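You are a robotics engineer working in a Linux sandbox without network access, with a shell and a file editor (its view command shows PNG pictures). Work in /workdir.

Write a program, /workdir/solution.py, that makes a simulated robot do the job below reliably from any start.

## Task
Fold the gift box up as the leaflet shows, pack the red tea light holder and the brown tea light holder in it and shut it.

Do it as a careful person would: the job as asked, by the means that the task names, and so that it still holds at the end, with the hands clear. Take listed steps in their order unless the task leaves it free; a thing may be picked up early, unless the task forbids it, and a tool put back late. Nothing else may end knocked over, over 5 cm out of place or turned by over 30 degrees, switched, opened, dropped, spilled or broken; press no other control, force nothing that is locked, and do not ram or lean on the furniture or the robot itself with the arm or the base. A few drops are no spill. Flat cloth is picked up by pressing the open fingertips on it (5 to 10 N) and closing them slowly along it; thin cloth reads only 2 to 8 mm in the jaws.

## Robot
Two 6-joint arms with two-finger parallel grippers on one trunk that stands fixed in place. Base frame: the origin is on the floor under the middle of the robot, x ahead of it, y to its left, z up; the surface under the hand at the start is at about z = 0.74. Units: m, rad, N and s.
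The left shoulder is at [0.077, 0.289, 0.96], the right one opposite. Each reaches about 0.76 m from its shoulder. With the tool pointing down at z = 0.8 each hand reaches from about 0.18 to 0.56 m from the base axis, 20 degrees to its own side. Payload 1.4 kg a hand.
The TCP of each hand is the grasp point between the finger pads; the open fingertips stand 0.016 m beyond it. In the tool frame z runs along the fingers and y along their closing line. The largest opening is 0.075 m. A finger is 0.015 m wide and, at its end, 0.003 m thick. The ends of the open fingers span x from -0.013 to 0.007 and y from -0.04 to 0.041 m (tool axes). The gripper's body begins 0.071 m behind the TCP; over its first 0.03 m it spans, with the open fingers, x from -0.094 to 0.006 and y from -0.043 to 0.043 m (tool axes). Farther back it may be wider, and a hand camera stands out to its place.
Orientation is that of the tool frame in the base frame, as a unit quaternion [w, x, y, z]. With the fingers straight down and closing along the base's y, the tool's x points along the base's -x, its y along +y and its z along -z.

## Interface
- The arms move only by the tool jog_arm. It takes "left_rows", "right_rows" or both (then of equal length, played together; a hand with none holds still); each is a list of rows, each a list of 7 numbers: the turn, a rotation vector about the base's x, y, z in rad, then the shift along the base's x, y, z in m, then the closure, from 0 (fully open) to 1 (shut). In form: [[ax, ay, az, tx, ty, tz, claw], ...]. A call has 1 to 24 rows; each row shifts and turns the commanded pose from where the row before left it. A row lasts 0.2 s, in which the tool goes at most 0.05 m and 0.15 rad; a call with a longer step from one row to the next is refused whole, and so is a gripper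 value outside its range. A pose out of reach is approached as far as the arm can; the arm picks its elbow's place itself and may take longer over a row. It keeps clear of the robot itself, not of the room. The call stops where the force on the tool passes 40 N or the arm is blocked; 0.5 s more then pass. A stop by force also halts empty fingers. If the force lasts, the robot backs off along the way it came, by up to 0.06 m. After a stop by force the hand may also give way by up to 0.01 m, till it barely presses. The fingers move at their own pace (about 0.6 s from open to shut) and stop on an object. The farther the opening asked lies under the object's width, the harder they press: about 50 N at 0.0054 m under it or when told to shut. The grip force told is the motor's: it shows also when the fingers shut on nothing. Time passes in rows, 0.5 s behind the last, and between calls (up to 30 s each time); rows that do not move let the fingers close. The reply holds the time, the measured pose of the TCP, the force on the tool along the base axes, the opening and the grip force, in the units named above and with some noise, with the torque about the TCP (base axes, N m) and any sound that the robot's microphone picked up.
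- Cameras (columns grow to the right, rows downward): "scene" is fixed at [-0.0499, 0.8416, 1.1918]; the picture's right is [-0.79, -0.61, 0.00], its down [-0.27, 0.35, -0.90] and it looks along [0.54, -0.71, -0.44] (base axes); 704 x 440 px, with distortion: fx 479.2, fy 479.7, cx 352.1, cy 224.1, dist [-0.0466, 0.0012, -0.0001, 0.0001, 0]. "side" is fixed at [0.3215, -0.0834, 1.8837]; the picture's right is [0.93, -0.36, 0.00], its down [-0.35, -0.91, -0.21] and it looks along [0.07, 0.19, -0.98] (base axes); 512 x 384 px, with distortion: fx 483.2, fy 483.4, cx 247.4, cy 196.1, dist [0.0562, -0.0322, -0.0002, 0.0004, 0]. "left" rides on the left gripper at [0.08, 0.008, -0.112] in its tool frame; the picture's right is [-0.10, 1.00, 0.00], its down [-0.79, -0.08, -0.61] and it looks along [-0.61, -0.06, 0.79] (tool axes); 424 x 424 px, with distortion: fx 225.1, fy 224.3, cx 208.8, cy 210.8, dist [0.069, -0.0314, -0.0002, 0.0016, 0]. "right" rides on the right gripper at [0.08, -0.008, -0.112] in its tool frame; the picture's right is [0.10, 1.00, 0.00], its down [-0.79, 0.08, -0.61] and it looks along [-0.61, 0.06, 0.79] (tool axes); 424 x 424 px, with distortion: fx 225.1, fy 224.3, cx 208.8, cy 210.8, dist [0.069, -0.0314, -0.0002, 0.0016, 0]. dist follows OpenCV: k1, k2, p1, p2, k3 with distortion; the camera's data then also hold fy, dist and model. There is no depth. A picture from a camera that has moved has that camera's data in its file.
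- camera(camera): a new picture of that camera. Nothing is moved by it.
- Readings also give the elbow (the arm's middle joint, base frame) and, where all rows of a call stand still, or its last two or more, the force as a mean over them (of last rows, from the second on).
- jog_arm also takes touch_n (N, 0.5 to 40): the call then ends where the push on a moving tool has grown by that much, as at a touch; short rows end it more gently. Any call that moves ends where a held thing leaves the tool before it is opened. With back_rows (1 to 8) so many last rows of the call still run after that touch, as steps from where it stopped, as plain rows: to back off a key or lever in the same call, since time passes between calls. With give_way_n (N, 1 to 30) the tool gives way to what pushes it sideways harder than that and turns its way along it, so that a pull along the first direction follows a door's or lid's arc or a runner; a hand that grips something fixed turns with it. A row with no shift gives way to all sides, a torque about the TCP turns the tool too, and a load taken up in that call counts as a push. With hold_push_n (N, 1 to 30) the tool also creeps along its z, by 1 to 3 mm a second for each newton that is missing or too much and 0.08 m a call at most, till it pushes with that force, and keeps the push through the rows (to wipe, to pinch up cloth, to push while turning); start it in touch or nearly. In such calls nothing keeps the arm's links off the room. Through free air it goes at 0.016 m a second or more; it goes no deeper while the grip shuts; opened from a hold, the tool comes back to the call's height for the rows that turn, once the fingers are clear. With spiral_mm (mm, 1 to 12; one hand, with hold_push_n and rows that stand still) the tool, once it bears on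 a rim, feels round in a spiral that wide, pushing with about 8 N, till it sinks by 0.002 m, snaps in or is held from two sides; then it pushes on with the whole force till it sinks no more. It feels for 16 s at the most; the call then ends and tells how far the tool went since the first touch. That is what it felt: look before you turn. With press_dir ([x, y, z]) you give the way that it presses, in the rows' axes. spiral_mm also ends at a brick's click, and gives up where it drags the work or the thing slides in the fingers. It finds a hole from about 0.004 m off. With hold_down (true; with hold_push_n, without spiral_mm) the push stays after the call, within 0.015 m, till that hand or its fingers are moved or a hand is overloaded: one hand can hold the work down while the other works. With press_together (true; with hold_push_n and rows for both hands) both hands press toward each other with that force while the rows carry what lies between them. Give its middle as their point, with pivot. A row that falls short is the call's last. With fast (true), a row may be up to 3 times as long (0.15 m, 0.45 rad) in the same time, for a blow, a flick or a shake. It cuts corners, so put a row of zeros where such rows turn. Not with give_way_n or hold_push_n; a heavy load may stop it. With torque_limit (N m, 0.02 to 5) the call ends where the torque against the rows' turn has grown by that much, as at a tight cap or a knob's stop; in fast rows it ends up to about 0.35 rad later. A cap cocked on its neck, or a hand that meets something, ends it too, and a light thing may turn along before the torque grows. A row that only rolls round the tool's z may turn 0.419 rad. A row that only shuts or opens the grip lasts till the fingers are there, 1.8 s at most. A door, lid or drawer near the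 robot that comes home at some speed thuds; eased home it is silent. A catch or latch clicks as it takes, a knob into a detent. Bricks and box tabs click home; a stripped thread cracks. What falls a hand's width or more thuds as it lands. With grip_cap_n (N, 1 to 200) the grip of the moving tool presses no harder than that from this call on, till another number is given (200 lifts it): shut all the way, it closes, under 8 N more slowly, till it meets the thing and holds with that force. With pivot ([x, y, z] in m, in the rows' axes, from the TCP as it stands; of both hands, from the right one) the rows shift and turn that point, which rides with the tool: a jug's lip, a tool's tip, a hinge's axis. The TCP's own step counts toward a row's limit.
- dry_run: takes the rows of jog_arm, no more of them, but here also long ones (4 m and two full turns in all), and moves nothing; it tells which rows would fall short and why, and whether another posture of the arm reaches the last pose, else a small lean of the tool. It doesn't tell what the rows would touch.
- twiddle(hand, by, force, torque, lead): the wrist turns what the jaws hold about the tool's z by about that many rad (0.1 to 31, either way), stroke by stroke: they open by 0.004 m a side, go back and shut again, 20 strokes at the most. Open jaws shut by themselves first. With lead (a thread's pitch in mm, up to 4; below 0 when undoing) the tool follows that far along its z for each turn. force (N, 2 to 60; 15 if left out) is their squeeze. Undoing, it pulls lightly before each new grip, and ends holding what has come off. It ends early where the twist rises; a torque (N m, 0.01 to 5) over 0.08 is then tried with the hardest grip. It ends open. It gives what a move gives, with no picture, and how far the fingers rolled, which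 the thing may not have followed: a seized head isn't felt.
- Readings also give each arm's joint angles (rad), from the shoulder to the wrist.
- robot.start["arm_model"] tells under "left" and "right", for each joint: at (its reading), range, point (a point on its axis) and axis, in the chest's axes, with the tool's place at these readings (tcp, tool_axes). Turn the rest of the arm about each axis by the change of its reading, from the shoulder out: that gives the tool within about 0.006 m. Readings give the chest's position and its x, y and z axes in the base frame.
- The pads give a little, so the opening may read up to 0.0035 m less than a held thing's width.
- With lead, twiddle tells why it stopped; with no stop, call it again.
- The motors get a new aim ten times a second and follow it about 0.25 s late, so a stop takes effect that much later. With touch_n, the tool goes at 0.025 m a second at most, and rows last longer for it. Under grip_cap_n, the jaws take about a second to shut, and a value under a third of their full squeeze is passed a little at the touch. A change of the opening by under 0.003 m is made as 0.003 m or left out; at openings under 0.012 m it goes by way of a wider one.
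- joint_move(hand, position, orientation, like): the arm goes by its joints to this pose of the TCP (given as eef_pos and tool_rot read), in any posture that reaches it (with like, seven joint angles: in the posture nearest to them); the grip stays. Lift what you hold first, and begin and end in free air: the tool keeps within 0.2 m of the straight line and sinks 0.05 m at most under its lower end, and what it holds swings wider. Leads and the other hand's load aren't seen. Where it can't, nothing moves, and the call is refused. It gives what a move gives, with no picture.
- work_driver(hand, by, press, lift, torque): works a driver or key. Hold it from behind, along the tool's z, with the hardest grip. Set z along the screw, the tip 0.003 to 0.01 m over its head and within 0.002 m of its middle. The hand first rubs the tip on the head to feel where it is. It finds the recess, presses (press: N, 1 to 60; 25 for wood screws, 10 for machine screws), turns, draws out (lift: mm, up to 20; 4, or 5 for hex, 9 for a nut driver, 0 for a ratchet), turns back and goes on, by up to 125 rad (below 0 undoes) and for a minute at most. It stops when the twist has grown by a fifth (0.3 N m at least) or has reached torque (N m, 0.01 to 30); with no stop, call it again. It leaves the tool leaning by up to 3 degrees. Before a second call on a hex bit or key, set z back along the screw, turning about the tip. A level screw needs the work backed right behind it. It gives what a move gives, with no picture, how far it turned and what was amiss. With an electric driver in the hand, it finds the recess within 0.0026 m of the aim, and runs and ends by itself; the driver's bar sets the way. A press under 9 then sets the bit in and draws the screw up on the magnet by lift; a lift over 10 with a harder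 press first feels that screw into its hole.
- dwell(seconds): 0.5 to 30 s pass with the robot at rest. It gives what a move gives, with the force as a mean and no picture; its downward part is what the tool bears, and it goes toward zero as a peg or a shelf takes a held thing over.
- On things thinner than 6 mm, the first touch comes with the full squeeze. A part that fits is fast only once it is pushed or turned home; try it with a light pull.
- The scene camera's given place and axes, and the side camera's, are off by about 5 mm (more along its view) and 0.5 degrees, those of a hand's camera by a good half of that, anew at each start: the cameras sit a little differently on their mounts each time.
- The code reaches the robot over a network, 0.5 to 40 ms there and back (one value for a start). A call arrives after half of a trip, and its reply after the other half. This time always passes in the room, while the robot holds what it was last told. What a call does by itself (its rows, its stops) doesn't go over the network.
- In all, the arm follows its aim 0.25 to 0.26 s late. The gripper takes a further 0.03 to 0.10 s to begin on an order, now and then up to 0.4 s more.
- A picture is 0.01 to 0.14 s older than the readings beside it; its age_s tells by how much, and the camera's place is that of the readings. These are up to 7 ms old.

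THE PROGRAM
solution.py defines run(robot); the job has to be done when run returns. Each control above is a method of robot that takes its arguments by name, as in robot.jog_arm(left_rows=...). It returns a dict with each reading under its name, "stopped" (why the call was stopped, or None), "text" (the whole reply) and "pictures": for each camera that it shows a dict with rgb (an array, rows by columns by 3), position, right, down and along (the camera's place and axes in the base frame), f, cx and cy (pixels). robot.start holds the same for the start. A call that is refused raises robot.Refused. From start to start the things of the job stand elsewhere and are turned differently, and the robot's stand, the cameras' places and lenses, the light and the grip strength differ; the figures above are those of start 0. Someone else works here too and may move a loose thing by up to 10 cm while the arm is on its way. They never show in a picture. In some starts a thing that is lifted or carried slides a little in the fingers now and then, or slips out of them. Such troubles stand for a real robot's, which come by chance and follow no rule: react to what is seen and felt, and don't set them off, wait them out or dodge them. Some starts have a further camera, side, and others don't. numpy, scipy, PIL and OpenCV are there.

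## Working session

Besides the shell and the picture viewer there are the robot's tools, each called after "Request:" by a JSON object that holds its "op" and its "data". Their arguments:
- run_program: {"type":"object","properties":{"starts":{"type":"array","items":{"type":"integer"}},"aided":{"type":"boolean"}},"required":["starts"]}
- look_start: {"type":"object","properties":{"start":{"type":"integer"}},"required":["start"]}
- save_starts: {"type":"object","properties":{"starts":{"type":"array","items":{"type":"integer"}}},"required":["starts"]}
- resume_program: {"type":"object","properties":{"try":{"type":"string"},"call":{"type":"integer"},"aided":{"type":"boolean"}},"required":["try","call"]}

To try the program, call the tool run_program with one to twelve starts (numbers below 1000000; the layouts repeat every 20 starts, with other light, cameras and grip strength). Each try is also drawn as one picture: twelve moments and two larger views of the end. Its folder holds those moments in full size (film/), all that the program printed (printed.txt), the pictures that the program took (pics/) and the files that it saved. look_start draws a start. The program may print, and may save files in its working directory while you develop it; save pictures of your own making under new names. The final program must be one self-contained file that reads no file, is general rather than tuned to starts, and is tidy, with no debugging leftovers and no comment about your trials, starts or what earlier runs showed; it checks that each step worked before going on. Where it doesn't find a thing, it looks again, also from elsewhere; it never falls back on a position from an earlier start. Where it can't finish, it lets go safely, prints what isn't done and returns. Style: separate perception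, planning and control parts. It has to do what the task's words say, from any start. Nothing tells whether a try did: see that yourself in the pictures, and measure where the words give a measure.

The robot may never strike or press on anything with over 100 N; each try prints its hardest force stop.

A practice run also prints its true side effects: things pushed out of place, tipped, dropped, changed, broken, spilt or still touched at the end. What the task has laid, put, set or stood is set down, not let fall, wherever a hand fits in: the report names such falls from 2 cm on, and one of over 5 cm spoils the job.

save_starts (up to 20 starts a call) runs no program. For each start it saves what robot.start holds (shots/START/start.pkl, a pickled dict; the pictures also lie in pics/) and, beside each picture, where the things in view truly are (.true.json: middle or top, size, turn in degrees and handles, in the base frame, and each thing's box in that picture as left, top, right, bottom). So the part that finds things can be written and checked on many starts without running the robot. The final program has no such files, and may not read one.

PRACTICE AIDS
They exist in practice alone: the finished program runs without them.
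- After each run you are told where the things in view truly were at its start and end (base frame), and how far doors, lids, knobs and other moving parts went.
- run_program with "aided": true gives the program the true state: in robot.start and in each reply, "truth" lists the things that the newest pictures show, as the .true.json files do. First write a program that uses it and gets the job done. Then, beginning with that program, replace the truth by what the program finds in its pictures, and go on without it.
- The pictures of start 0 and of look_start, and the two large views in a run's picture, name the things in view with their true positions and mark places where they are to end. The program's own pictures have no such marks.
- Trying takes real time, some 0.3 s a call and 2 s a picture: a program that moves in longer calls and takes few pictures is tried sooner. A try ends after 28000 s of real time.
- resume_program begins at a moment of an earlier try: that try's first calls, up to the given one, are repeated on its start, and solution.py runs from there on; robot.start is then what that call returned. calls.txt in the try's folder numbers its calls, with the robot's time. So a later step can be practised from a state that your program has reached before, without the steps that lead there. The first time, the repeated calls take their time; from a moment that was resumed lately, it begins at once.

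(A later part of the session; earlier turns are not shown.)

```bash
cd /workdir && cat src/50_planning.py | sed -n 1,420p
```

```text
# ======================================================================================
# Planning
# ======================================================================================

@dataclass
class Aim:
    """A pose of a hand, its opening, and the force that it exerts at a point of the tool."""

    pose: np.ndarray
    opening: float
    force: np.ndarray = field(default_factory=lambda: np.zeros(3))
    point: np.ndarray = field(default_factory=lambda: fingertip(0, 0.0))

    def moved(self, motion):
        return Aim(motion @ self.pose, self.opening, rotate(motion[:3, :3], self.force), self.point)

    def raised(self, height):
        return Aim(frame(origin=Z * height) @ self.pose, self.opening, point=self.point)

    def backed(self, distance):
        return Aim(self.pose @ frame(origin=-Z * distance), self.opening, point=self.point)


def attitude(flip, roll=0.0, pitch=0.0):
    """Fingers down and closing along x, finger `flip` towards +x.

    Roll lifts that finger by turning about y; pitch leans the hand about its closing line.
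    """
    return spin(-Y, roll) @ np.c_[flip * Y, flip * X, -Z] @ spin(Y, pitch)


def tip_aim(site, at, rotation, opening, finger=0, force=(0, 0, 0), squeeze=0.0):
    """The aim that puts a fingertip at a point; point, rotation and force are in the site's frame."""
    point = fingertip(finger, opening)
    point[0] = 4.0 if rotation[2, 0] < 0.05 else -3.0
    local = Aim(frame(rotation, at - rotate(rotation, point)), max(opening - squeeze, 0.0),
                np.array(force, float), point)
    return local.moved(site)


def leaning(leans, yaws=8, ways=8):
    """Attitudes with the fingers down, turned and leant every way, each with its lean."""
    return [(spin(rotate(spin(Z, way), X), lean) @ spin(Z, yaw) @ attitude(1), lean)
            for lean in leans for way in np.arange(ways if lean else 1) * 360 / ways
            for yaw in np.arange(yaws) * 360 / yaws]


def body_clearance(centres):
    """Clearance from the robot's own base plate, as its guard reckons it."""
    height = abs(centres[..., 2] - np.mean(PLATE_HEIGHTS)) - np.ptp(PLATE_HEIGHTS) / 2
    beyond = np.stack([centres[..., 0] - PLATE_FRONT, height], -1) - 16
    distance = np.linalg.norm(np.maximum(beyond, 0), axis=-1) + np.minimum(beyond.max(-1), 0)
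    return (distance - SPHERE_RADII).min(-1) + 16


def arm_clearance(centres, others):
    """Clearance between two arms, as the robot's guard reckons it."""
    a, b = np.float32(centres[..., BULKY, :] - 500), np.float32(others[..., BULKY, :] - 500)
    squares = dot(a, a)[..., :, None] + dot(b, b)[..., None, :] - 2 * a @ np.swapaxes(b, -1, -2)
    radii = np.float32(SPHERE_RADII[BULKY])
    return (np.sqrt(abs(squares)) - (radii[:, None] + radii)).min((-1, -2)) + 16


def other(side):
    return SIDES[side == "left"]


@dataclass
class Option:
    """One way of doing a step: the choices made, its key aims, its rating, and how many last aims need no help."""

    choice: object
    aims: list
    cost: float = 0.0
    room: float = 1.0
    alone: int = 0


@dataclass
class Plan:
    """Which hand works in which way, how the other one helps, and the merit of that."""

    merit: float = -np.inf
    side: str = None
    work: Option = None
    help: Option = None


class Planner:
    """Rates aims by how much room the arm has there: 1 is ample, 0 just touches a limit."""

    def __init__(self, tracker):
        self.tracker, self.room = tracker, Room()
        self.missed = {side: [] for side in SIDES}

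    def joints(self, side, aims, motions=np.eye(4)):
        """True and commanded joint angles for the aims, carried along by each of the motions."""
        motions = motions[..., None, :, :]
        poses = motions @ np.array([aim.pose for aim in aims])
        forces = rotate(motions[..., :3, :3], [aim.force for aim in aims])
        true, reading = self.tracker.joints_for(side, poses)
        return true, reading + self.tracker.arms[side].lead(true, place(poses, [aim.point for aim in aims]), forces)

    def room_at(self, side, true, commanded, openings):
        arm = self.tracker.arms[side]
        room = (np.minimum(arm.margin(commanded), arm.margin(true)) - 0.03) / 0.12
        fit = room > 0
        openings = np.broadcast_to(openings, room.shape)[fit]
        guard = (body_clearance(arm.spheres(commanded[fit], openings)) - 4) / 20
        berth = (self.room.clearance(arm.spheres(true[fit], openings)) - SPHERE_RADII).min(-1)
        room[fit] = np.min([room[fit], guard, berth / 15, 0.8 + berth / 200], 0)
        return np.minimum(room, 1.0)

    def card(self, touched=(), poses=None):
        """A search tree of points on the raised panels, but for the named ones."""
        poses = self.tracker.panel_poses() if poses is None else poses
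        panels = np.r_[BLANK.face_panel, BLANK.edge_panel]
        points = place(poses[panels], np.r_[BLANK.face_point, BLANK.edge_point])
        kept = ~np.isin(panels, [BLANK.index[name] for name in touched]) & (points[:, 2] > TABLE + 8)
        return cKDTree(np.r_[points[kept], np.zeros((1, 3))])

    @staticmethod
    def card_room(card, poses, openings):
        """Room between the hand and the table or the card."""
        centres = carry(poses, hand_spheres(openings))
        radii = SPHERE_RADII[:centres.shape[-2]]
        room = np.minimum((centres[..., 2] - radii - TABLE)[..., radii > 10].min(-1),
                          (card.query(centres, distance_upper_bound=60)[0] - radii).min(-1))
        return (room + 2) / 8

    def rate_card_room(self, options, touched=(), poses=None, spare=0.0):
        """Limit the options' room to what the card leaves, and drop those that are left with none."""
        card = self.card(touched, poses)
        for option in options:
            places = np.array([aim.pose for aim in option.aims])
            room = self.card_room(card, places, [aim.opening for aim in option.aims])
            option.room = min(option.room, room.min() - spare)
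        return [option for option in options if option.room > 0.15]

    def merits(self, side, options, motions=np.eye(4)):
        """For each motion of the box and each option, the least room along its aims less its cost."""
        if motions.ndim == 3 and len(motions) > 16:
            return np.concatenate([self.merits(side, options, motions[k:k + 16]) for k in range(0, len(motions), 16)])
        aims = [aim for option in options for aim in option.aims]
        room = self.room_at(side, *self.joints(side, aims, motions), [aim.opening for aim in aims])
        tips = np.array([carry(aim.pose, fingertip([-1, 1], aim.opening)) for aim in aims])
        inside = place(motions[..., None, None, :, :], tips)[..., 0].min(-1) - self.room.front
        room = np.where([aim.force[2] < -5 for aim in aims], np.minimum(room, inside / 20 - 0.2), room)
        starts = np.cumsum([0] + [len(option.aims) for option in options[:-1]])
        room = np.minimum(np.minimum.reduceat(room, starts, -1), [option.room for option in options])
        misgivings = np.maximum.reduceat(self._misgivings(side, aims, motions), starts, -1)
        return np.where(room > 0.15, room - misgivings - [option.cost for option in options], -np.inf)

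    def _misgivings(self, side, aims, motions):
        """A cost for aims that are like those which this hand has failed to reach through free air."""
        poses = motions[..., None, :, :] @ np.array([aim.pose for aim in aims])
        unlike = [np.linalg.norm((poses - pose) / (1, 1, 1, 100), axis=(-2, -1)) for pose in self.missed[side]]
        return 0.3 * np.maximum(1 - np.reshape(unlike, (-1, *poses.shape[:-2])), 0).sum(0)

    def _swept(self, side, options, motion):
        """For each option, the arm's spheres at its aims, both as they truly are and as they are commanded."""
        aims = [aim for option in options for aim in option.aims]
        spheres = self.tracker.arms[side].spheres(np.array(self.joints(side, aims, motion)), [a.opening for a in aims])
        return spheres.reshape(2, len(options), -1, *spheres.shape[-2:]).swapaxes(0, 1)

    def choose(self, works, helps=None, motion=np.eye(4), sides=SIDES, to_beat=-np.inf):
        """The best plan for the box as it stands, or as it would stand after a motion."""
        best = Plan(to_beat)
        for side in sides if works and helps != [] else ():
            merits = self.merits(side, works, motion)
            if helps is None:
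                best = max(best, Plan(merits.max(), side, works[merits.argmax()]), key=lambda plan: plan.merit)
                continue
            help_merits = self.merits(other(side), helps, motion)
            ranked = [k for k in np.argsort(-help_merits)[:120] if help_merits[k] > best.merit]
            if not ranked or merits.max() <= best.merit:
                continue
            helpers = self._swept(other(side), [helps[k] for k in ranked], motion)
            for i in np.argsort(-merits)[:25]:
                if merits[i] <= best.merit:
                    break
                worker = self._swept(side, [works[i]], motion)[0, :, :len(works[i].aims) - works[i].alone]
                apart = arm_clearance(worker[:, :, None], helpers[:, :, None]).min((1, 2, 3))
                together = np.minimum(merits[i], help_merits[ranked]) - np.maximum(1 - apart / 50, 0)
                together[apart < 15] = -np.inf
                if together.max() > best.merit:
                    best = Plan(together.max(), side, works[i], helps[ranked[together.argmax()]])
        return best

    def still_fits(self, plan, name):
        """Whether a stroke that was planned earlier still has room."""
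        site = BLANK.crease_frame(self.tracker.panel_poses(), name)
        option = Option(plan.work.choice, plan.work.choice.key_aims(site)[:len(plan.work.aims)])
        return self.merits(plan.side, [option])[0] > 0

    def route(self, side, reading, aim, opening, others):
        """Aims that lead through free air from the present joint readings to the aim, and their room.

        The straight way in joint space is compared with many that pass through two via points.
        """
        arm, card = self.tracker.arms[side], self.card()
        ends = np.array([self.tracker.hand_pose(side, reading), aim.pose])
        goal = self.tracker.joints_for(side, aim.pose)[1]
        chance = np.random.default_rng(0)
        shifts = chance.normal(size=(160, 2, 3)) * (80, 80, 110) * chance.random((160, 1, 1))
        shifts[..., 2] = abs(shifts[..., 2])
        shifts[:8] = np.arange(8)[:, None, None] * 25 * Z
        vias = self.tracker.joints_for(side, frame(origin=shifts) @ ends)[1]
        vias = vias[~np.isnan(vias).any((1, 2))]
        if not len(vias):
            return [], -np.inf
        paths = np.concatenate([np.linspace(reading, vias[:, 0], 5), np.linspace(vias[:, 0], vias[:, 1], 21)[1:],
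                                np.linspace(vias[:, 1], goal, 5)[1:]]).swapaxes(0, 1)
        poses = self.tracker.hand_pose(side, paths)
        spheres = arm.spheres(paths, opening)
        apart = cKDTree(others).query(spheres, k=6)
        room = np.min([self.room_at(side, paths + self.tracker.state[Tracker.OFFSETS[side]], paths, opening),
                       self.card_room(card, frame(origin=-10 * Z) @ poses, opening),
                       (poses[..., 2, 3] - ends[:, 2, 3].min() + 18) / 12], 0)
        room += np.maximum(0.5 - room[:, :1], 0) * np.clip(1.6 - np.arange(29) / 5, 0, 1)
        room += np.maximum(1 - room[:, -1:], 0) * (np.arange(29) > 24)
        apart = ((apart[0] - np.tile(SPHERE_RADII, 2)[apart[1]]).min(-1) - SPHERE_RADII + 10).min(-1) / 25
        room = np.minimum(np.minimum(room, apart), 1)[:, 1:].min(1)
        best = np.argmax(room - np.linalg.norm(np.diff(poses[..., :3, 3], axis=1), axis=-1).sum(1) / 1000)
        kept = paths[best, [*range(4, 25, 2), 28]]
        kept = kept[np.r_[abs(np.diff(kept, axis=0)).max(1) > 1e-3, True]]
        return [Aim(pose, aim.opening) for pose in self.tracker.hand_pose(side, kept)], room[best]


@dataclass
class Stroke:
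    """One hand folds a panel: the inner finger pins its parent down while the outer one swings it up.

    Points are in the crease's frame.  The hand rolls about the inner fingertip, which stands
    `inset` inside the crease.  A low panel is dragged up by friction on its edge; a steep one
    is pushed over by closing the jaws.
    """

    length: float
    flip: int
    pitch: float
    along: float
    roll: float
    press: float
    grip: float

    STEEP = 35.0

    def inset(self, angle):
        return min(67 - polar(self.length, angle)[0], 46.0)

    def gap(self, inset, roll, angle):
        """The opening at which the outer finger holds the panel at this angle."""
        face = np.linspace((0, 0), polar(self.length, angle), 97) + polar(HALF_CARD, angle - 90) + (inset, -HALF_CARD)
        return np.where(face @ polar(1, roll + 90) >= -3.0 * (angle < 90), face @ polar(1, roll), -np.inf).max()

    def first_roll(self, start):
        return -3.0 if start < 8 else 0.0

    def course(self, inset, start, goal):
        """Pairs of the hand's roll and the panel's angle, from its start towards a goal."""
        first = self.first_roll(start)
        if start > self.STEEP:
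            angles = np.linspace(start, goal, 2 + int((goal - start) / 8))[1:]
            rolls = np.minimum(np.maximum(angles - 82, np.minimum((angles - start) / 3, 8)), self.roll)
        else:
            rolls = np.linspace(first, self.roll - 6 * (start < 8), 9)[1:]
            height = (polar(self.length, start) + (inset, -HALF_CARD)) @ polar(1, first + 90)
            lifts = height - np.array([inset, -HALF_CARD]) @ polar(1, rolls + 90)
            angles = np.minimum(rolls + np.degrees(np.arcsin(np.minimum(lifts / self.length, 1))), goal)
        return [(roll, angle) for roll, angle in zip(rolls, angles) if self.gap(inset, roll, angle) > 12]

    def aim(self, site, inset, roll, opening, press=0.0, push=0.0, squeeze=0.0):
        return tip_aim(site, (-inset, self.along, HALF_CARD), attitude(self.flip, roll, self.pitch),
                       opening, -self.flip, (-push, 0, -press), squeeze)

    def key_aims(self, site, all_the_way=True):
        first = self.inset(0)
        late = [self.aim(site, 45, self.roll, opening, self.press, 3) for opening in (60, 25) if all_the_way]
        return [self.aim(site, first - 10, -3, OPEN).raised(65), self.aim(site, first, -3, OPEN, self.press, 3),
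                self.aim(site, first, self.roll, 55, self.press, 3), *late]


# For each kind of panel: its length, the grip that drags it up, and places along its crease.  The grip on
# the wall top is light, as a hard one would buckle the next crease instead.
STROKES = {"side": (47.9, 13, (0, -25, 25, -50, 50)), "wing": (39.7, 13, (0, -15, 15)),
           "flap": (39.3, 13, (0, -30, 30)), "wall top": (52.0, 9, (0, -15, 15))}


def moving_with(name):
    return [n for n, moved in zip(BLANK.names, BLANK.moved_by[:, BLANK.index[name]]) if moved]


def stroke_options(planner, name, setbacks=(), press=20.0):
    """Ways to stroke a panel; those that have met with setbacks count for less."""
    length, grip, places = next(value for key, value in STROKES.items() if name.endswith(key))
    site = BLANK.crease_frame(planner.tracker.panel_poses(), name)
    options = []
    for flip, pitch, along, roll in product((1, -1), (0, -12, 12, -24, 24, -34, 34), places, (38, 32, 24)):
        stroke = Stroke(length, flip, pitch, along, roll, press, grip)
        cost = abs(pitch) / 100 + abs(along) / 400 + (38 - roll) / 30
        cost += sum(0.07 + 0.07 * (failed.pitch == pitch) for failed in setbacks if failed.flip == flip)
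        options.append(Option(stroke, stroke.key_aims(site, name != "wall top"), cost))
    touched = moving_with(name) + ["near front ear", "far front ear"] * (name != "wall top")
    return planner.rate_card_room(options, touched)


def pin_options(planner, spots, force, leans=(0, 20, 38), touched=()):
    """Ways for shut fingers to pin the blank down at one of those spots, each given with its cost, that lie low."""
    poses, options = planner.tracker.panel_poses(), []
    low = [(x, y, cost) for x, y, cost in spots
           if place(poses[BLANK.label_at(np.array([x, y]))], (x, y, 0))[2] < TABLE + 15]
    for (x, y, cost), (rotation, lean) in product(low, leaning(leans, 4, 6)):
        aim = tip_aim(planner.tracker.box, (x, y, HALF_CARD), rotation, 0.0, force=(0, 0, -force))
        options.append(Option(None, [aim.raised(60), aim], cost + lean / 200))
    return planner.rate_card_room(options, touched, spare=0.7)


@dataclass
class Twist:
    """The jaws take an ear by its top edge and turn it round its crease, up to `limit`, holding its side upright."""

    name: str
    flip: int
    pitch: float
    limit: float

    DEPTH = 14.0
    HALF_HEIGHT = 21.5
    WIDE = 48.0

    @staticmethod
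    def site(tracker, name):
        return BLANK.crease_frame(posed(tracker, **{BLANK.panels[name].parent: 89}), name)

    def aim(self, site, angle, opening):
        up, along = Y * np.sign(site[2, 1]), self.flip * rotate(spin(-Y, angle), X)
        rotation = np.c_[along, np.cross(-up, along), -up] @ spin(Y, self.pitch)
        tip = along * self.flip * (34 + 6 * self.flip) + up * (self.HALF_HEIGHT - self.DEPTH)
        return Aim(frame(rotation, tip - rotate(rotation, Z * TIP_Z)), opening, point=Z * TIP_Z).moved(site)


def twist_options(planner, name, goal):
    site, start, options = Twist.site(planner.tracker, name), planner.tracker.angle(name), []
    limits = [goal] + [limit for limit in (105, 75) if start + 60 < limit < goal]
    for flip, pitch, limit in product((1, -1), (0, -12, 12, -24, 24), limits):
        twist = Twist(name, flip, pitch, limit)
        first = twist.aim(site, start, twist.WIDE)
        aims = [first.raised(45), first] + [twist.aim(site, a, 0) for a in np.linspace(start, limit, 6)[1:]]
        options.append(Option(twist, aims, abs(pitch) / 100 + 0.2 * (limit < goal) + 0.1 * (limit < 100 < goal)))
    return planner.rate_card_room(options, [name, BLANK.panels[name].parent])


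@dataclass
class RollOver:
    """Two passes of one hand that make the double front wall.  Points are in the frame of its crease.

    In the first, the outer finger goes under the inner wall and lifts the front wall by it.  The jaws
    then clamp the wall top and the inner wall together, so that only the outer of their two creases
    is broken; the inner one keeps its spring, which later drives the tabs into their slots.  In the
    second pass the outer finger holds the front wall up while the inner one folds the inner wall
    down, and both squeeze.
    """

    flip: int
    pitch: float
    along: float
    roll: float
    turn: float = 0.0

    READY = 50.0
    PINCH = 28.0
    BITE = 2.0
    LOW = 4.0

    def aim(self, site, tip, roll, opening, force=(0, 0)):
        """The aim that has the outer fingertip at a point."""
        return tip_aim(site, (tip[0], self.along, tip[1]), attitude(self.flip, roll, self.pitch), opening,
                       self.flip, (force[0], 0, force[1]))

    def lifting(self, site, wall, bend, push=0.0, back_off=0.0):
        """The aim with the outer fingertip on the inner wall, at these angles of the front wall and of the fold."""
        tip = polar(48.2, wall) + polar(36, wall + bend) + polar(HALF_CARD + back_off, wall + bend - 90)
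        return self.aim(site, np.maximum(tip, (-99, self.LOW)), self.roll, 30, polar(push, wall + bend + 90))

    def approach(self, site, wall, bend):
        """Aims from free air to the inner wall; while that lies low they lead in under its edge."""
        x, z = polar(48.2, wall) + polar(52, wall + bend)
        if z > 40:
            return [self.lifting(site, wall, bend, back_off=distance) for distance in (18, 4)]
        return [self.aim(site, (x + offset, max(z - 20, self.LOW)), self.roll, 30) for offset in (14, -9)]

    def clamping(self, site, wall, roll, opening, depth, press=0.0):
        """The aim with the jaws on the wall top and the inner wall, their tips so far beyond its crease."""
        tip = polar(48.2, wall) - polar(depth, roll + 90) + polar(min(opening, HALF_CARD), roll)
        return self.aim(site, tip, roll, opening, (0, -press))

    def clamping_roll(self, bend):
        return max(self.roll, self.PINCH + bend - 92)

    def creasing(self, site, bend):
        """Aims that turn the clamped wall top over while the front wall is laid low."""
        steps = np.linspace((self.PINCH, self.clamping_roll(bend), self.BITE, 5), (6, self.turn, -1, 12), 12)
        return [self.clamping(site, wall, roll, 0, depth, press) for wall, roll, depth, press in steps]

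    def raising(self, site, angle, push=0.0, back_off=0.0):
        """The aim that holds the wall at an angle: first on the finger's flat, then on its tip."""
        slope = self.roll + 90
        if angle < slope:
            tip = polar(50.5, angle + 3) - 18 * polar(1, slope)
        else:
            tip = polar(np.interp(angle, (slope, 90), (33, 35)), angle) + polar(HALF_CARD, angle - 90)
        return self.aim(site, np.maximum(tip + (back_off, 0), (0, self.LOW)), self.roll, OPEN, polar(push, angle + 90))

    def folding(self, site):
        steps = ((34, self.roll, 60), (34, self.roll, 47), (34, -27, 44), (32, -13, 41), (28, -3, 37), (24, 0, 30),
                 (18, 0, 28), (12, 0, 28), (8, 0, 28))
        return [self.aim(site, (0, height), roll, opening) for height, roll, opening in steps]
```

```bash
cd /workdir && cat src/50_planning.py | sed -n 420,790p
```

```text
        return [self.aim(site, (0, height), roll, opening) for height, roll, opening in steps]

    def squeezing(self, site, roll, opening, press):
        """The aim that has the double wall between the jaws; rolling inwards then draws the inner wall down."""
        return self.aim(site, (HALF_CARD, 12), roll, opening, (-3, -press))

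    def pressing(self, site, middle, press):
        """The aim with the shut fingertips on top of the double wall."""
        return self.aim(site, (middle, 50.5), 0, 0.0, (0, -press))


def front_options(planner, folds, aims_of, alone=0):
    site = BLANK.crease_frame(planner.tracker.panel_poses(), "front wall")
    options = [Option(fold, aims_of(fold, site), cost + abs(fold.pitch) / 100 + (fold.roll + 42) / 40, alone=alone)
               for fold, cost in folds]
    return planner.rate_card_room(options, moving_with("front wall") + ["near front ear", "far front ear"])


def crease_options(planner, wall, bend):
    """Ways for the first pass, in which the inner finger has to fit between the ears."""
    def aims_of(fold, site):
        first = fold.approach(site, wall, bend)[0]
        return [first.raised(70), first.backed(30), first, fold.lifting(site, 55, 25, 3),
                fold.clamping(site, fold.PINCH, fold.roll, 24, fold.BITE), *fold.creasing(site, bend)[5::6]]

    return front_options(planner, [(RollOver(flip, pitch, (25 + pitch) * flip, roll, turn), (40 - turn) / 40)
                                   for flip, pitch, roll, turn
                                   in product((1, -1), (0, -12, 12, -24), (-42, -36), (40, 34, 28))], aims_of, 2)


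def roll_over_options(planner, wall):
    def aims_of(fold, site):
        first = fold.raising(site, wall, back_off=10)
        return [first.backed(45).raised(60), first.backed(45), first, fold.raising(site, 90, 8),
                *fold.folding(site)[2::2], fold.squeezing(site, 8, 9, 12)]

    return front_options(planner, [(RollOver(flip, pitch, along * flip, roll), abs(along - 20) / 400)
                                   for flip, pitch, along, roll
                                   in product((1, -1), (0, -12, 12, -24, 24), (20, 0, 40), (-42, -36))], aims_of)


@dataclass
class Pinch:
    """The jaws take an upright wall from above, to slide the box over the table."""

    name: str
    flip: int
    pitch: float
    along: float

    def aim(self, tracker, opening):
        site = BLANK.crease_frame(tracker.panel_poses(), self.name)
        middle = -3.3 if self.name == "front wall" else 30 / np.tan(np.radians(tracker.angle(self.name)))
        height = 19 if self.name.endswith("wing") else 25
        return tip_aim(site, (middle, self.along, height), attitude(self.flip, 0, self.pitch), opening)


def pinch_options(planner):
    tracker, options = planner.tracker, []
    for name in ("near side", "far side", "front wall", "near wing", "far wing"):
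        if 55 < tracker.angle(name) < 110 and (tracker.angle("back wall") < 5 or not name.endswith("wing")):
            pinches = [Pinch(name, *choice) for choice in product((1, -1), (0, -15, 15, -28, 28), (0, -30, 30))]
            options += planner.rate_card_room(
                [Option(pinch, [pinch.aim(tracker, 34).raised(55), pinch.aim(tracker, 34)],
                        abs(pinch.pitch) / 150 + abs(pinch.along) / 500 + 0.1 * name.endswith("wing"))
                 for pinch in pinches], [name, "wall top", "inner wall"])
    return options


def part_way(box, motion, share):
    """The motions that take the box these shares of the way, turning it about its middle."""
    middle, share = box[:3, 3], np.asarray(share, float)
    yaw = np.arctan2(motion[..., 1, 0], motion[..., 0, 0])
    shift = place(motion, middle) - middle
    return frame(origin=shift * share[..., None]) @ pivot(turn(Z, yaw * share), middle)


def relocation(planner, works, helps, to_beat):
    """A motion of the box that gives a step more room, with the plan for sliding it there; else None.

    The box has to pass clear of all things, and its weight has to stay well inside the table's edge.
    """
    tracker, box = planner.tracker, planner.tracker.box
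    goals = np.array(list(product(range(240, 461, 18), range(-100, 301, 33), range(-45, 46, 15))), float)
    motions = frame(spin(Z, goals[:, 2]), np.c_[goals[:, :2], np.full(len(goals), box[2, 3])]) @ inverse(box)
    edges = place(tracker.panel_poses()[BLANK.edge_panel], BLANK.edge_point)[::5]
    least = np.minimum(planner.room.clearance(edges) - 3, 4)
    for share in (1, 0.75, 0.5, 0.25):
        moved = carry(part_way(box, motions, share), edges)
        motions = motions[(planner.room.clearance(moved) > (least if share < 1 else 4)).all(1)]
    balance = place(tracker.panel_poses()[BLANK.face_panel], BLANK.face_point).mean(0)
    motions = motions[carry(motions, [box[:3, 3], balance])[..., 0].min(1) > planner.room.front + 70]
    pinches = pinch_options(planner)
    if not (len(motions) and pinches and works):
        return None
    slides = np.array([np.minimum(planner.merits(side, pinches, motions), planner.merits(side, pinches))
                       for side in SIDES])
    effort = np.linalg.norm(carry(motions, edges) - edges, axis=-1).max(1) / 2000
    effort += np.maximum(0.5 - slides.max((0, 2)), 0)
    effort += np.maximum(planner.room.front + 100 - place(motions, balance)[:, 0], 0) / 150
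    passing = np.array([planner.room.clearance(carry(part_way(box, motions, share), edges))
                        for share in (0.5, 0.75, 1)])
    effort += np.maximum(np.minimum(planner.room.clearance(edges), 15) - passing, 0).max((0, 2)) / 30
    motions, slides, effort = motions[effort < 1], slides[:, effort < 1], effort[effort < 1]
    hopes = np.array([planner.merits(side, works, motions).max(1) for side in SIDES])
    if helps:
        some = helps[::1 + len(helps) // 60]
        hopes = np.minimum(hopes, [planner.merits(other(side), some, motions).max(1) + 0.1 for side in SIDES])
    hopes, best = hopes.max(0) - effort, None
    for i in np.argsort(-hopes)[:40]:
        if hopes[i] <= to_beat:
            break
        merit = planner.choose(works, helps, motions[i], to_beat=to_beat + effort[i]).merit - effort[i]
        if merit > to_beat + 0.01:
            side, k = np.unravel_index(slides[:, i].argmax(), slides[:, i].shape)
            to_beat, best = merit, (motions[i], Plan(merit, SIDES[side], pinches[k]))
    return best


def posed(tracker, **angles):
    """The panels' poses with some angles changed."""
    state = tracker.state.copy()
    for name, degrees in angles.items():
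        state[3 + BLANK.index[name.replace("_", " ")]] = np.radians(degrees)
    return tracker.panel_poses(state)


@dataclass
class Swing:
    """The jaws lift the lid by its flap until a gap stays under it; one finger then pushes it upright."""

    flip: int
    pitch: float
    along: float
    roll: float

    LIFT = 52.0

    def lifting(self, tracker, elevation, opening):
        give = min(elevation / 2.2, 14)
        site = BLANK.crease_frame(posed(tracker, back_wall=elevation - give, lid=give), "flap")
        flap = tracker.angle("flap") - give / 4
        x, z = polar(16, flap)
        return tip_aim(site, (x, self.along, z), attitude(self.flip, flap - 90, self.pitch), opening)

    def pushing(self, site, start):
        """Aims from behind the lid's edge, under it and up; the site is the back wall's crease."""
        under = max(start - 8, 2.5)
        tips = [polar(240, under), polar(190, under + 1)] + [polar(174, a) for a in np.linspace(start + 10, 104, 8)]
        return [tip_aim(site, (x, self.along, z), attitude(self.flip, self.roll, self.pitch), OPEN, self.flip,
                        (-push, 0, 0)) for (x, z), push in zip(tips, np.linspace(0, 2, len(tips)))]


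def swing_options(planner):
    tracker, options = planner.tracker, []
    site = BLANK.crease_frame(tracker.panel_poses(), "back wall")
    for choice in product((1, -1), (0, -12, 12, -24, 24), (0, -30, 30), (-42, -34)):
        swing = Swing(*choice)
        first = swing.lifting(tracker, 0, 26)
        aims = [first.backed(45), first, swing.lifting(tracker, swing.LIFT, 0), *swing.pushing(site, 14)[::3]]
        options.append(Option(swing, aims, abs(swing.pitch) / 100 + abs(swing.along) / 400 + (swing.roll + 42) / 60))
    return planner.rate_card_room(options, ["flap", "lid"])


LID_HINGE = np.array([0.0, 47.9])
LID_LENGTH = 152.5


@dataclass
class Straddle:
    """One finger swings the lid down while the other comes to back the box from behind.

    Points are in the frame of the back wall's crease; `gape` is the angle by which the lid is open.
    """

    flip: int
    pitch: float
    along: float
    roll: float

    LEVER = 58.0

    def aim(self, site, tip, opening=OPEN, force=(0, 0)):
        return tip_aim(site, (tip[0], self.along, tip[1]), attitude(self.flip, self.roll, self.pitch), opening,
                       -self.flip, (force[0], 0, force[1]))

    def on_lid(self, site, gape, press=0.0, backing=None):
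        tip = LID_HINGE + polar(self.LEVER, 180 - gape) + polar(HALF_CARD + 1, 90 - gape)
        opening = OPEN if backing is None else (HALF_CARD - tip[0]) / np.cos(np.radians(self.roll))
        return self.aim(site, tip, opening, polar(press, 270 - gape) - (backing or 0, 0))

    def behind(self, site, tracker):
        wall = min(tracker.angle("back wall"), 43)
        hinge, slope = polar(LID_HINGE[1], wall), np.tan(np.radians(wall + np.clip(tracker.angle("lid"), 0, 6)))
        return self.aim(site, (min(hinge[0] + (112 - hinge[1]) / max(slope, 0.5) + 16, 160), 112))

    def course(self, site, tracker):
        """Aims that swing the lid down. A lid that is already bent is pushed level, or its wings jam on the ears."""
        if tracker.angle("lid") > 27:
            return [self.aim(site, (x, 78), OPEN, (-3, 0)) for x in (50, 20, 0, -17, -34, -50)]
        return [self.on_lid(site, gape, 3) for gape in (110, 90, 75, 60, 45, 35, 28)]


def straddle_options(planner):
    site, options = BLANK.crease_frame(planner.tracker.panel_poses(), "back wall"), []
    for flip, pitch, along, roll in product((1, -1), (0, -12, 12, -24, 24), (0, -30, 30), (-32,)):
        straddle = Straddle(flip, pitch, along, roll)
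        aims = [straddle.behind(site, planner.tracker), straddle.on_lid(site, 90, 2), straddle.on_lid(site, 25, 3, 4),
                straddle.on_lid(site, 0, 5)]
        options.append(Option(straddle, aims, abs(pitch) / 100 + abs(along) / 400))
    return options


@dataclass
class Tuck:
    """Shut fingers stop the box from the front, then push the flap in over the front wall.

    Points are in the frame of the back wall's crease.
    """

    flip: int
    pitch: float
    along: float
    roll: float

    GAPE = 21.5     # the angle by which the lid is open when the flap just passes over the front wall

    def aim(self, site, tip, push=0.0):
        return tip_aim(site, (tip[0], self.along, tip[1]), attitude(self.flip, self.roll, self.pitch), 0.0,
                       force=(push, 0, 0))

    def stop(self, site, push=0.0, back_off=0.0):
        return self.aim(site, (-167.5 - back_off, 36), push)

    def round_flap(self, site):
        """A point on the way up from the stop, far enough out for the fingers not to hook under the flap."""
        return self.stop(site).backed(70)

    def on_flap(self, site, gape, angle, push=0.0, back_off=0.0):
        way = 180 - gape + angle
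        tip = LID_HINGE + polar(LID_LENGTH, 180 - gape) + polar(28, way) + polar(4 + back_off, way - 90)
        return self.aim(site, tip, push)

    def clear(self, site):
        return self.on_flap(site, 25, 60, 0, 22)

    def on_lid(self, site, height, press=0.0):
        aim = self.aim(site, (22 - LID_LENGTH, LID_HINGE[1] + HALF_CARD + height))
        return replace(aim, force=-press * Z)


def tuck_options(planner):
    site, options = BLANK.crease_frame(planner.tracker.panel_poses(), "back wall"), []
    for flip, pitch, along, roll in product((1, -1), (0, -12, 12, -24, 24), (0, -25, 25), (40,)):
        tuck = Tuck(flip, pitch, along, roll)
        aims = [tuck.stop(site, 0, 15).raised(60), tuck.stop(site, 3), tuck.round_flap(site), tuck.clear(site),
                tuck.on_flap(site, 18, 112, 5), tuck.on_lid(site, 0, 8)]
        options.append(Option(tuck, aims, abs(pitch) / 100 + abs(along) / 400))
    return options


@dataclass
class Grasp:
    """The jaws lie across a holder whose underside is at `foot`, the fingertips level with that."""

    foot: np.ndarray
    yaw: float
    pitch: float
    slanted: bool

    PADS = np.array([-2.0, 0.0, 8.0])
    PITCHES = (0, -14, 14, -27, 27, -38, 38, -46)
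    HOVER = 80.0
    LOOSE = 67.0

    def aim(self, opening, press=0.0):
        rotation = spin(Z, self.yaw) @ attitude(1, 0, self.pitch)
        origin = self.foot + 10 * Z - rotate(rotation, self.PADS)
        return Aim(frame(rotation, origin), opening, -press * Z, self.PADS)

    def above(self, opening, height=HOVER):
        """An aim on the way to the holder, which comes straight down or else slants along the fingers."""
        aim = self.aim(opening)
        return aim.backed(height / np.cos(np.radians(self.pitch))) if self.slanted else aim.raised(height)


def grasp_options(planner, spots, pitch, opening, slants=(False,)):
    """Ways for the hand to stand at one of some spots, each given with its cost, holding a holder there."""
    options = []
    for (foot, cost), yaw, slanted in product(spots, range(0, 360, 15), slants):
        grasp = Grasp(foot, yaw, pitch, slanted)
        options.append(Option(grasp, [grasp.above(opening), grasp.aim(opening, 3)], cost + abs(pitch) / 150))
    return planner.rate_card_room(options, spare=0.2)


def carry_plan(planner, foot, spots):
    """The best way for one hand to take a holder to one of some spots; the setting down is the plan's help."""
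    best = Plan()
    for pitch in Grasp.PITCHES:
        if best.merit >= 1 - abs(pitch) / 150:
            break
        picks, sets = grasp_options(planner, [(foot, 0)], pitch, OPEN, (False, True)), None
        for side in SIDES:
            pick = planner.choose(picks, sides=[side])
            if pick.merit > best.merit:
                sets = grasp_options(planner, spots, pitch, Grasp.LOOSE) if sets is None else sets
                put = planner.choose(sets, sides=[side])
                if min(pick.merit, put.merit) > best.merit:
                    best = Plan(min(pick.merit, put.merit), side, pick.work, put.work)
    return best


def box_spots(tracker, packed):
    """Places for a holder on the box's floor, clear of the walls and of those already packed."""
    spots = [(place(tracker.box, (way * x, y, HALF_CARD)), abs(x - 38) / 100 + abs(y - 5) / 200)
             for way, x, y in product((-1, 1), (38, 44, 30), (5, 22, -10))]
    return [spot for spot in spots if all(np.linalg.norm(spot[0] - holder.foot) > 68 for holder in packed)]


def distances_from_box(tracker, points, motion=np.eye(4)):
    """How far points of the table lie from the ground that the box covers, now and after a motion."""
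    edges = place(tracker.panel_poses()[BLANK.edge_panel], BLANK.edge_point)
    hull = cv2.convexHull(np.float32(np.r_[edges, carry(motion, edges)][:, :2]))
    return -np.array([cv2.pointPolygonTest(hull, tuple(point[:2]), True) for point in points])


def table_spots(planner, motion=np.eye(4)):
    """Free places for a holder on the table, each with its distance from the box, the nearest first."""
    feet = np.array(list(product(np.arange(planner.room.front + 45, 540, 25), range(-420, 200, 25), [TABLE])))
    apart = distances_from_box(planner.tracker, feet, motion)
    free = (apart > 50) & (planner.room.clearance(feet) > 48)
    return sorted(zip(feet[free], apart[free]), key=lambda spot: spot[1])


def viewing_options(target, distances=(450, 410, 370), leans=(0, 12, 24)):
    """Ways for a hand to stand above a point so that its camera has it in the clear."""
    options, sight = [], rotate(spin(-Y, 14), Z)
    for (rotation, _), distance in product(leaning(leans, 12, 6), distances):
        eye = target - rotate(rotation, sight) * distance
        aim = Aim(frame(rotation, eye - rotate(rotation, CAMERA)), OPEN)
        cost = abs(distances[0] - distance) / 300 + (1 + rotation[0, 0]) / 3 + 1 + rotate(rotation, sight)[2]
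        options.append(Option(None, [aim], cost))
    return options


def inspection_plan(planner, names, lenses, hands, tried):
    """The view that tells most about the named panels, near to where the hands are and unlike those tried."""
    tracker, poses, best = planner.tracker, planner.tracker.panel_poses(), Plan()
    chosen = np.isin(BLANK.edge_panel, [BLANK.index[name] for name in names])
    target = (2 * place(poses[BLANK.edge_panel], BLANK.edge_point)[chosen].mean(0) + poses[0, :3, 3]) / 3
    options = [option for option in viewing_options(target, (270, 330), (0, 18, 32))
               if option.aims[0].pose[2, 3] > TABLE + 105]
    options = planner.rate_card_room(options, spare=2)
    places = np.array([option.aims[0].pose for option in options])
    eyes = place(places, CAMERA)
    alike = sum(np.maximum(1 - np.linalg.norm(eyes - eye, axis=1) / 160, 0) for eye in tried)
    for side in SIDES:
        effort = np.linalg.norm(carry(places - hands[side], [(0, 0, 0), (200, 0, 0)]), axis=-1).sum(1) / 1500
        merits = planner.merits(side, options) + [option.cost * 0.8 for option in options] - effort - 3 * alike
        for k in np.argsort(-merits)[:60:3]:
            if merits[k] - 0.4 > best.merit:
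                view = lenses[side]
                view.reading = tracker.joints_for(side, places[k])[1]
                merit = merits[k] - 0.7 * tracker.doubt_after(view, names)
                best = max(best, Plan(merit, side, options[k]), key=lambda plan: plan.merit)
    return best
```

```bash
cd /workdir && cat src/70_job.py | sed -n 1,400p
```

```text
# ======================================================================================
# The job
# ======================================================================================

def rest_angle(reached, held):
    """Where a crease comes to rest after having been bent to an angle and held there for a while."""
    return reached - (10 + 0.4 * reached) * (0.76 + 0.26 * np.exp(-held / 15))


# Angles, each with its spread, at which panels stand when the box is in a certain state.
FRONT_CREASED = {"front wall": (13, 3), "wall top": (65, 3), "inner wall": (6, 3)}
FRONT_LOCKED = {"front wall": (89, 1.5), "wall top": (88, 1.5), "inner wall": (91, 1.5), "near side": (89, 2),
                "far side": (89, 2), "near front ear": (88, 3), "far front ear": (88, 3)}
FRONT_SPRUNG = {"front wall": (52, 5), "wall top": (54, 3), "inner wall": (55, 8)}
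BACK_RAISED = {"back wall": (43, 3), "lid": (6, 3)}
LID_BENT = {"back wall": (0, 1.5), "lid": (33, 4)}
FLAP_INSIDE = {"lid": (83, 5), "flap": (90, 3)}
FLAP_OUTSIDE = {"lid": (85, 3), "flap": (35, 7)}
LID_SHUT = {"back wall": (88, 2), "lid": (91, 3), "flap": (89, 2)}
LID_AJAR = {"back wall": (87, 2), "lid": (79, 3), "flap": (89, 4)}
LID_SPRUNG = [{"back wall": (wall, 3), "lid": (lid, 7), "flap": (50, 14)}
              for wall, lid in ((43, 6), (45, 18), (47, 28), (43, 42), (50, 44), (52, 52), (55, 59))]


class Job:
    """The steps of the job, each repeated until the cameras bear it out."""

    def __init__(self, robot):
        self.body = Body(robot)
        self.tracker, self.planner, self.room = self.body.tracker, self.body.planner, self.body.planner.room
        self.holders = {}
        self.eyes = []
        self.guesses = [{}]
        self.rolled = self.lowered = False

    # ---- keeping track ---------------------------------------------------------------

    def survey(self):
        """Find the blank, the holders and all else on the table, and learn the arms' reading errors."""
        body, tracker, views = self.body, self.tracker, []
        for side, way in (("right", -1), ("left", 1)):
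            for x, y in ((250, 60), (480, 60), (480, 340), (250, 420), (380, 540)):
                with suppress(Halted):
                    views.append(body.view_of((x, way * y, TABLE), [side]))
        for view in views:
            body.place_view(view)
        if not tracker.discover(views):
            raise Unfinished("the blank was not found")
        for view in views:
            body.place_view(view)
        seen = [holder for view in views for holder in find_holders(view, np.array([400, -50, TABLE]), 400)]
        for holder in sorted(seen, key=lambda holder: holder.clarity):
            self.holders[holder.colour] = holder
        self.room.survey(views, tracker.panel_poses(), list(self.holders.values()))
        note("survey", *map(len, body.mount_shifts.values()), self.room.front, *[holder.foot for holder in self.holders.values()])

    def glance(self, side):
        """Bring the estimate up to date from a hand's camera; tells whether the box was recognised."""
        return self.tracker.observe(self.body.view(side))

    def look(self, side):
        """As glance, but halts unless the box is seen about where it was."""
        before, view = self.tracker.box, self.body.view(side)
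        if not self.tracker.observe(view) and overlap(view, self.tracker.panel_poses()) < 0.92:
            raise Halted("the box was not recognised")
        if np.linalg.norm(self.tracker.box[:3, 3] - before[:3, 3]) > 20:
            raise Halted("the box has moved")

    def find_box(self):
        """Search for the box from above, from one place after another, and see which guess at its state holds."""
        tracker = self.tracker
        tracker.loosen(40, 12, [name for name in BLANK.names[1:] if tracker.angle(name) > 5], 3)
        for shift in ((0, 0, 0), (60, -60, 0), (-60, 60, 0), (60, 90, 0), (-60, -90, 0)):
            with suppress(Halted):
                view = self.body.view_of(tracker.box[:3, 3] + shift, distances=(380, 430, 330))
                if tracker.observe_either(view, self.guesses, search=130):
                    self.guesses, self.eyes = [{}], []
                    return
            tracker.loosen(0, 0, BLANK.names[1:], 4)
        raise Unfinished("the box was lost from sight")

    def inspect(self, *names):
        """Look at some panels from a place that suits them."""
        body = self.body
        plan = inspection_plan(self.planner, names, body.lenses, {side: body.pose(side) for side in SIDES}, self.eyes)
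        if plan.side is None:
            raise Halted("no place to look from")
        body.park(other(plan.side))
        body.travel(plan.side, plan.work.aims[0])
        self.eyes.append(place(plan.work.aims[0].pose, CAMERA))
        if not self.glance(plan.side):
            self.find_box()

    def review(self, *names):
        """Look at panels that have just been moved, from other places too if their angles stay in doubt."""
        self.eyes = []
        for _ in range(3):
            self.inspect(*names)
            if self.tracker.doubt(names[0]) < 3:
                break

    def measure(self, name):
        """Look at a panel from further places until the views together leave no doubt about its angle."""
        for _ in range(3):
            if name in self.tracker.unsure:
                self.inspect(name)
        return self.tracker.angle(name)

    def persist(self, done, attempt, tries):
        """Repeat an attempt until it is done, starting afresh after any hitch."""
        self.planner.missed = {side: [] for side in SIDES}
        for left in range(tries, -1, -1):
            try:
                if done():
                    return
                if left:
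                    attempt()
            except Halted as hitch:
                note("HITCH", hitch)
                for side in SIDES:
                    self.body.let_go(side)
                self.tracker.doubt_more()
                self.find_box()
        raise Unfinished(f"{tries} attempts have failed")

    def check_grip(self, side):
        if not 1.2 < self.body.opening(side) < 14:
            raise Halted("the jaws missed the card")

    # ---- making room -----------------------------------------------------------------

    def site(self, name):
        return BLANK.crease_frame(self.tracker.panel_poses(), name)

    def slide(self, motion, plan):
        """Take the box by a wall and slide it over the table."""
        body, tracker, side, pinch = self.body, self.tracker, plan.side, plan.work.choice
        goal = motion @ tracker.box
        note("slide", side, pinch, goal[:2, 3], np.degrees(np.arctan2(goal[1, 0], goal[0, 0])), plan.merit)
        body.park(other(side))
        body.travel(side, plan.work.aims[0])
        self.look(side)
        body.settle(side, pinch.aim(tracker, 34).raised(35))
        body.settle(side, pinch.aim(tracker, 34), 8)
        held, motion = pinch.aim(tracker, 0), goal @ inverse(tracker.box)
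        free = pinch.aim(tracker, 34).moved(motion)
        body.clamp(side, held, 30)
        self.check_grip(side)
        aims = [held.raised(2).moved(part) for part in part_way(tracker.box, motion, np.linspace(0, 1, 9))]
        tracker.expect_box(goal, 6, 4)
        body.move(side, aims, 14)
        body.glide(side, [free, free, free, free.raised(60)], 12)
        self.review("floor")

    def clear_way(self, ways, to_beat):
        """Carry holders aside if a step would then have more room; tells whether one was in the way."""
        planner, cleared = self.planner, False
        self.room.furnish([])
        roomy = planner.choose(*ways()).merit > max(to_beat, 0.5)
        move = (np.eye(4),) if roomy else relocation(planner, *ways(), to_beat)
        for holder in self.loose_holders() if move else ():
            if distances_from_box(self.tracker, [holder.foot], move[0])[0] < 50:
                self.room.furnish(self.others(holder.colour))
                spots = [(foot, max(110 - apart, 0) / 200 + np.linalg.norm(foot - holder.foot) / 1500)
                         for foot, apart in table_spots(planner, move[0])]
                plan = carry_plan(planner, holder.foot, sorted(spots, key=lambda spot: spot[1])[:40])
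                if plan.side:
                    self.carry_holder(holder.colour, plan)
                    self.find_holder(holder.colour)
                    cleared = True
        self.room.furnish(self.loose_holders())
        return cleared

    def arrange(self, ways, ample=0.5):
        """Plan a step, after making more room for it if need be: by sliding the box, or by moving holders."""
        plan = self.planner.choose(*ways())
        for _ in range(4):
            if plan.merit >= ample:
                break
            move = relocation(self.planner, *ways(), max(plan.merit + 0.15, -1))
            best = move[1].merit if move else plan.merit
            if best >= ample or not self.clear_way(ways, max(best + 0.2, -1)):
                if not move:
                    break
                self.slide(*move)
            plan = self.planner.choose(*ways())
        if plan.side is None:
            raise Unfinished("the arms have no room")
        note("plan", plan.side, plan.merit, plan.work.choice, plan.help and (plan.help.choice or place(inverse(self.tracker.box) @ plan.help.aims[1].pose, Z * TIP_Z)))
        return plan

    def pin(self, side, option):
        """Press the blank onto the table with one hand's shut fingers."""
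        body, before = self.body, self.tracker.box
        body.travel(side, option.aims[0])
        self.look(side)
        aim = option.aims[1].moved(self.tracker.box @ inverse(before))
        body.settle(side, aim.raised(10))
        body.move(side, [replace(aim, force=-3 * Z)], 5)
        body.move(side, [aim], 9)

    def take_up(self, plan):
        """Pin the blank down with the helping hand and bring the working one into place."""
        self.pin(other(plan.side), plan.help)
        self.body.travel(plan.side, plan.work.aims[0], make_way=False)
        self.look(plan.side)

    def unpin(self, side):
        self.body.glide(side, [self.body.here(side).raised(25)], 12)

    # ---- folding with one hand -------------------------------------------------------

    def bend(self, name):
        return self.tracker.angle(name) + self.tracker.angle("inner wall") * (name == "wall top")

    def stroke(self, side, name, stroke, goal, hold):
        """Swing a panel towards an angle with one hand and let it go again; tells how far it went, if it did."""
        body, tracker, site, start = self.body, self.tracker, self.site(name), self.bend(name)
        inset, roll, angle, held = stroke.inset(start), stroke.first_roll(start), start, 0
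        steep, press = start > stroke.STEEP, stroke.press
        touch = stroke.aim(site, inset, roll, OPEN, 3)
        try:
            body.glide(side, [stroke.aim(site, inset - 10, roll, OPEN).raised(h) for h in (60, 15)])
            body.settle(side, touch.raised(10))
            body.move(side, [touch], 5)
            body.move(side, [stroke.aim(site, inset, roll, OPEN, press)], 9)
            body.move(side, [stroke.aim(site, inset, roll, stroke.gap(inset, roll, start), press, 2,
                                        0 if steep else 6)], grip=16 if steep else stroke.grip)
            inset = -place(inverse(site) @ body.pose(side), fingertip(-stroke.flip, body.opening(side)))[0]
            note("grip", inset, body.opening(side))
            aims = []
            for roll, angle in stroke.course(inset, start, goal):
                aims.append(stroke.aim(site, inset, roll, stroke.gap(inset, roll, angle), press,
                                       *((3, 1) if steep else (4, 6))))
            body.move(side, aims, 12, slips=2)
            note("top", angle, aims[-1].opening)
            held = hold if angle > goal - 1 or name == "wall top" else 12
            body.wait(held)
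            body.move(side, [stroke.aim(site, inset, roll * 0.7, min(body.opening(side) + 25, OPEN), 12),
                             stroke.aim(site, inset, 0, OPEN, 8)], 12)
            body.glide(side, [stroke.aim(site, inset, 0, OPEN).raised(45)], 15)
            halted = False
        except Halted:
            body.let_go(side)
            halted = True
        tracker.expect_angle(name, max(rest_angle(angle, held), start) - start + tracker.angle(name), 10)
        ears_shoved = angle > 110 and "side" in name
        tracker.loosen(4 + 8 * halted, 1.5 + 2 * halted, moving_with(name)[1:], 14 if ears_shoved else 1.5)
        self.review(name)
        return None if halted else angle

    def fold_up(self, name, low, goal, hold=25, step=7):
        """Crease a panel, by bending it towards a goal, until it rests at `low` degrees or more."""
        body, plan, setbacks, press = self.body, Plan(), [], 20

        def attempt():
            nonlocal goal, low, plan, press
            if plan.merit < 0.5 or not self.planner.still_fits(plan, name):
                plan = self.arrange(lambda: (stroke_options(self.planner, name, setbacks, press), None))
            body.park(other(plan.side))
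            body.travel(plan.side, plan.work.choice.key_aims(self.site(name))[0])
            self.look(plan.side)
            start = self.bend(name)
            bending = (goal, hold) if start > 48 or goal < 60 else (min(goal, 125), 3)
            reached = self.stroke(plan.side, name, plan.work.choice, *bending)
            if reached and reached > goal - 1:
                goal += np.clip((low + 2 - self.bend(name)) / 0.7, 0, step)
                low -= 0.7 * (start > low - 6)
            elif self.bend(name) < start + (0.5 if reached else 5):
                setbacks.append(plan.work.choice)
                plan, press = Plan(), 20 if reached else max(press - 2, 16)

        def done():
            if self.bend(name) >= low - 4:
                self.measure(name)
            return self.bend(name) >= low

        self.persist(done, attempt, 28)

    def press_top(self):
        """Press the wall top flat for a while, so that it comes to rest lower."""
        body, spots = self.body, [(x, -140, abs(x) / 500) for x in (-40, 0, 40)]
        plan = self.arrange(lambda: (pin_options(self.planner, spots, 23, touched=moving_with("wall top")), None))
        body.park(other(plan.side))
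        self.pin(plan.side, plan.work)
        note("flat")
        body.wait(25)
        self.unpin(plan.side)
        self.tracker.loosen(1, 0.5, ["wall top"], 8)
        self.review("wall top")

    def open_gap(self):
        """Bend the wall top enough for a finger to get under the inner wall, yet so that the ears pass over it."""
        self.fold_up("wall top", 9.5, 41, 20, 2)
        with suppress(Unfinished):
            self.persist(lambda: self.bend("wall top") < 18, self.press_top, 1)

    # ---- folding with both hands -----------------------------------------------------

    def twist(self, side, twist, hold):
        body, tracker = self.body, self.tracker
        site, start = twist.site(tracker, twist.name), tracker.angle(twist.name)
        rest = rest_angle(twist.limit, hold)
        body.settle(side, twist.aim(site, start, twist.WIDE).raised(25))
        body.settle(side, twist.aim(site, start, twist.WIDE), 8)
        body.clamp(side, twist.aim(site, start, 0), 15)
        note("grip")
        tracker.expect_angle(twist.name, start + 10, 25)
        self.check_grip(side)
        turning = [twist.aim(site, angle, 0) for angle in np.linspace(start, twist.limit, 16)]
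        body.move(side, turning[:6], 12)
        note("begun")
        self.check_grip(side)
        tracker.expect_angle(twist.name, (start + rest) / 2, 25)
        body.move(side, turning[6:], 12)
        note("turned", twist.limit)
        body.wait(hold)
        body.move(side, [twist.aim(site, angle, 0) for angle in np.linspace(twist.limit, rest, 6)[1:]], 12)
        tracker.expect_angle(twist.name, rest, 8)
        tracker.loosen(1, 0.5, [BLANK.panels[twist.name].parent], 2)
        free = twist.aim(site, rest, 26)
        body.glide(side, [free, free, free, free.raised(50)], 12)

    def fold_ear(self, name):
        """Crease an ear until it rests almost square; a back ear that stood out would block the back wall."""
        tracker = self.tracker
        goal, low, hold = (148, 83, 25) if "back" in name else (140, 78, 15)
        wanted = rest_angle(goal, hold)
        spots = [(x, y, abs(y) / 1200) for x in (-50, 0, 50) for y in (-105, -45, 45, 105, 180)]

        def attempt():
            nonlocal goal
            plan = self.arrange(lambda: (twist_options(self.planner, name, goal), pin_options(self.planner, spots, 9)))
            twist = plan.work.choice
            self.take_up(plan)
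            self.twist(plan.side, twist, hold * (twist.limit == goal))
            self.unpin(other(plan.side))
            self.review(name)
            if twist.limit == goal:
                goal += np.clip((wanted - tracker.angle(name)) / 0.7, 0, 12)

        def done():
            return self.measure(name) >= low

        self.persist(done, attempt, 6)

    def crease_top(self, side, fold):
        """Lift the front wall by the inner wall, clamp that together with the wall top and turn both over."""
        body, tracker, site = self.body, self.tracker, self.site("front wall")
        wall, bend = tracker.angle("front wall"), self.bend("wall top")
        clear, touching = fold.approach(site, wall, bend)
        body.settle(side, clear.backed(30))
        body.settle(side, clear, 8)
        note("start")
        for _ in range(2):
            body.servo({side: touching}, 4, 5)
        note("under")
        tracker.expect_angle("front wall", 22, 8)
        tracker.loosen(3, 1, ["wall top", "inner wall"], 6)
        for angle in np.linspace(wall, 55 if wall < 10 else fold.PINCH, 6)[1:]:
            body.servo({side: fold.lifting(site, angle, bend + 10)}, 11, 5)
        note("lifted")
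        body.wait(8)
        roll = fold.clamping_roll(bend)
        for depth in (-36, -22, -8, fold.BITE, fold.BITE, fold.BITE):
            body.servo({side: fold.clamping(site, fold.PINCH, roll, 24, depth)}, 6)
            note("in", depth)
        body.clamp(side, fold.clamping(site, fold.PINCH, roll, 0, fold.BITE), 50)
        note("clamped")
        self.check_grip(side)
        self.unpin(other(side))
        body.park(other(side))
        self.guesses, turning = [FRONT_CREASED, {}], fold.creasing(site, bend)
        tracker.loosen(6, 2, ["wall top"], 20)
        for _ in range(3):
            clamped = body.here(side)
            body.move(side, turning[:5], 12, slips=2)
            note("part")
            if place(inverse(site) @ body.pose(side), fingertip(0, 0.0))[2] < 31:
                break
            self.shorten_bite(side, clamped)
        body.move(side, turning[5:], 12, slips=2)
        note("turned")
        body.wait(30)
        free = fold.clamping(site, 20, 0, 30, -2)
        body.move(side, [fold.clamping(site, 20, 0, 0, -2)], 12)
        note("back")
        body.glide(side, [free, free, free, free.backed(70)], 12)

    def shorten_bite(self, side, clamped):
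        """Grip anew a little farther out: jaws that reach onto the front wall merely stand it up."""
        body = self.body
        body.glide(side, [clamped], 12)
        loose = replace(body.here(side), opening=14).backed(2.5)
        body.move(side, [loose.backed(-2.5)] * 3)
        note("loose")
        for _ in range(3):
            body.servo({side: loose}, 6)
```

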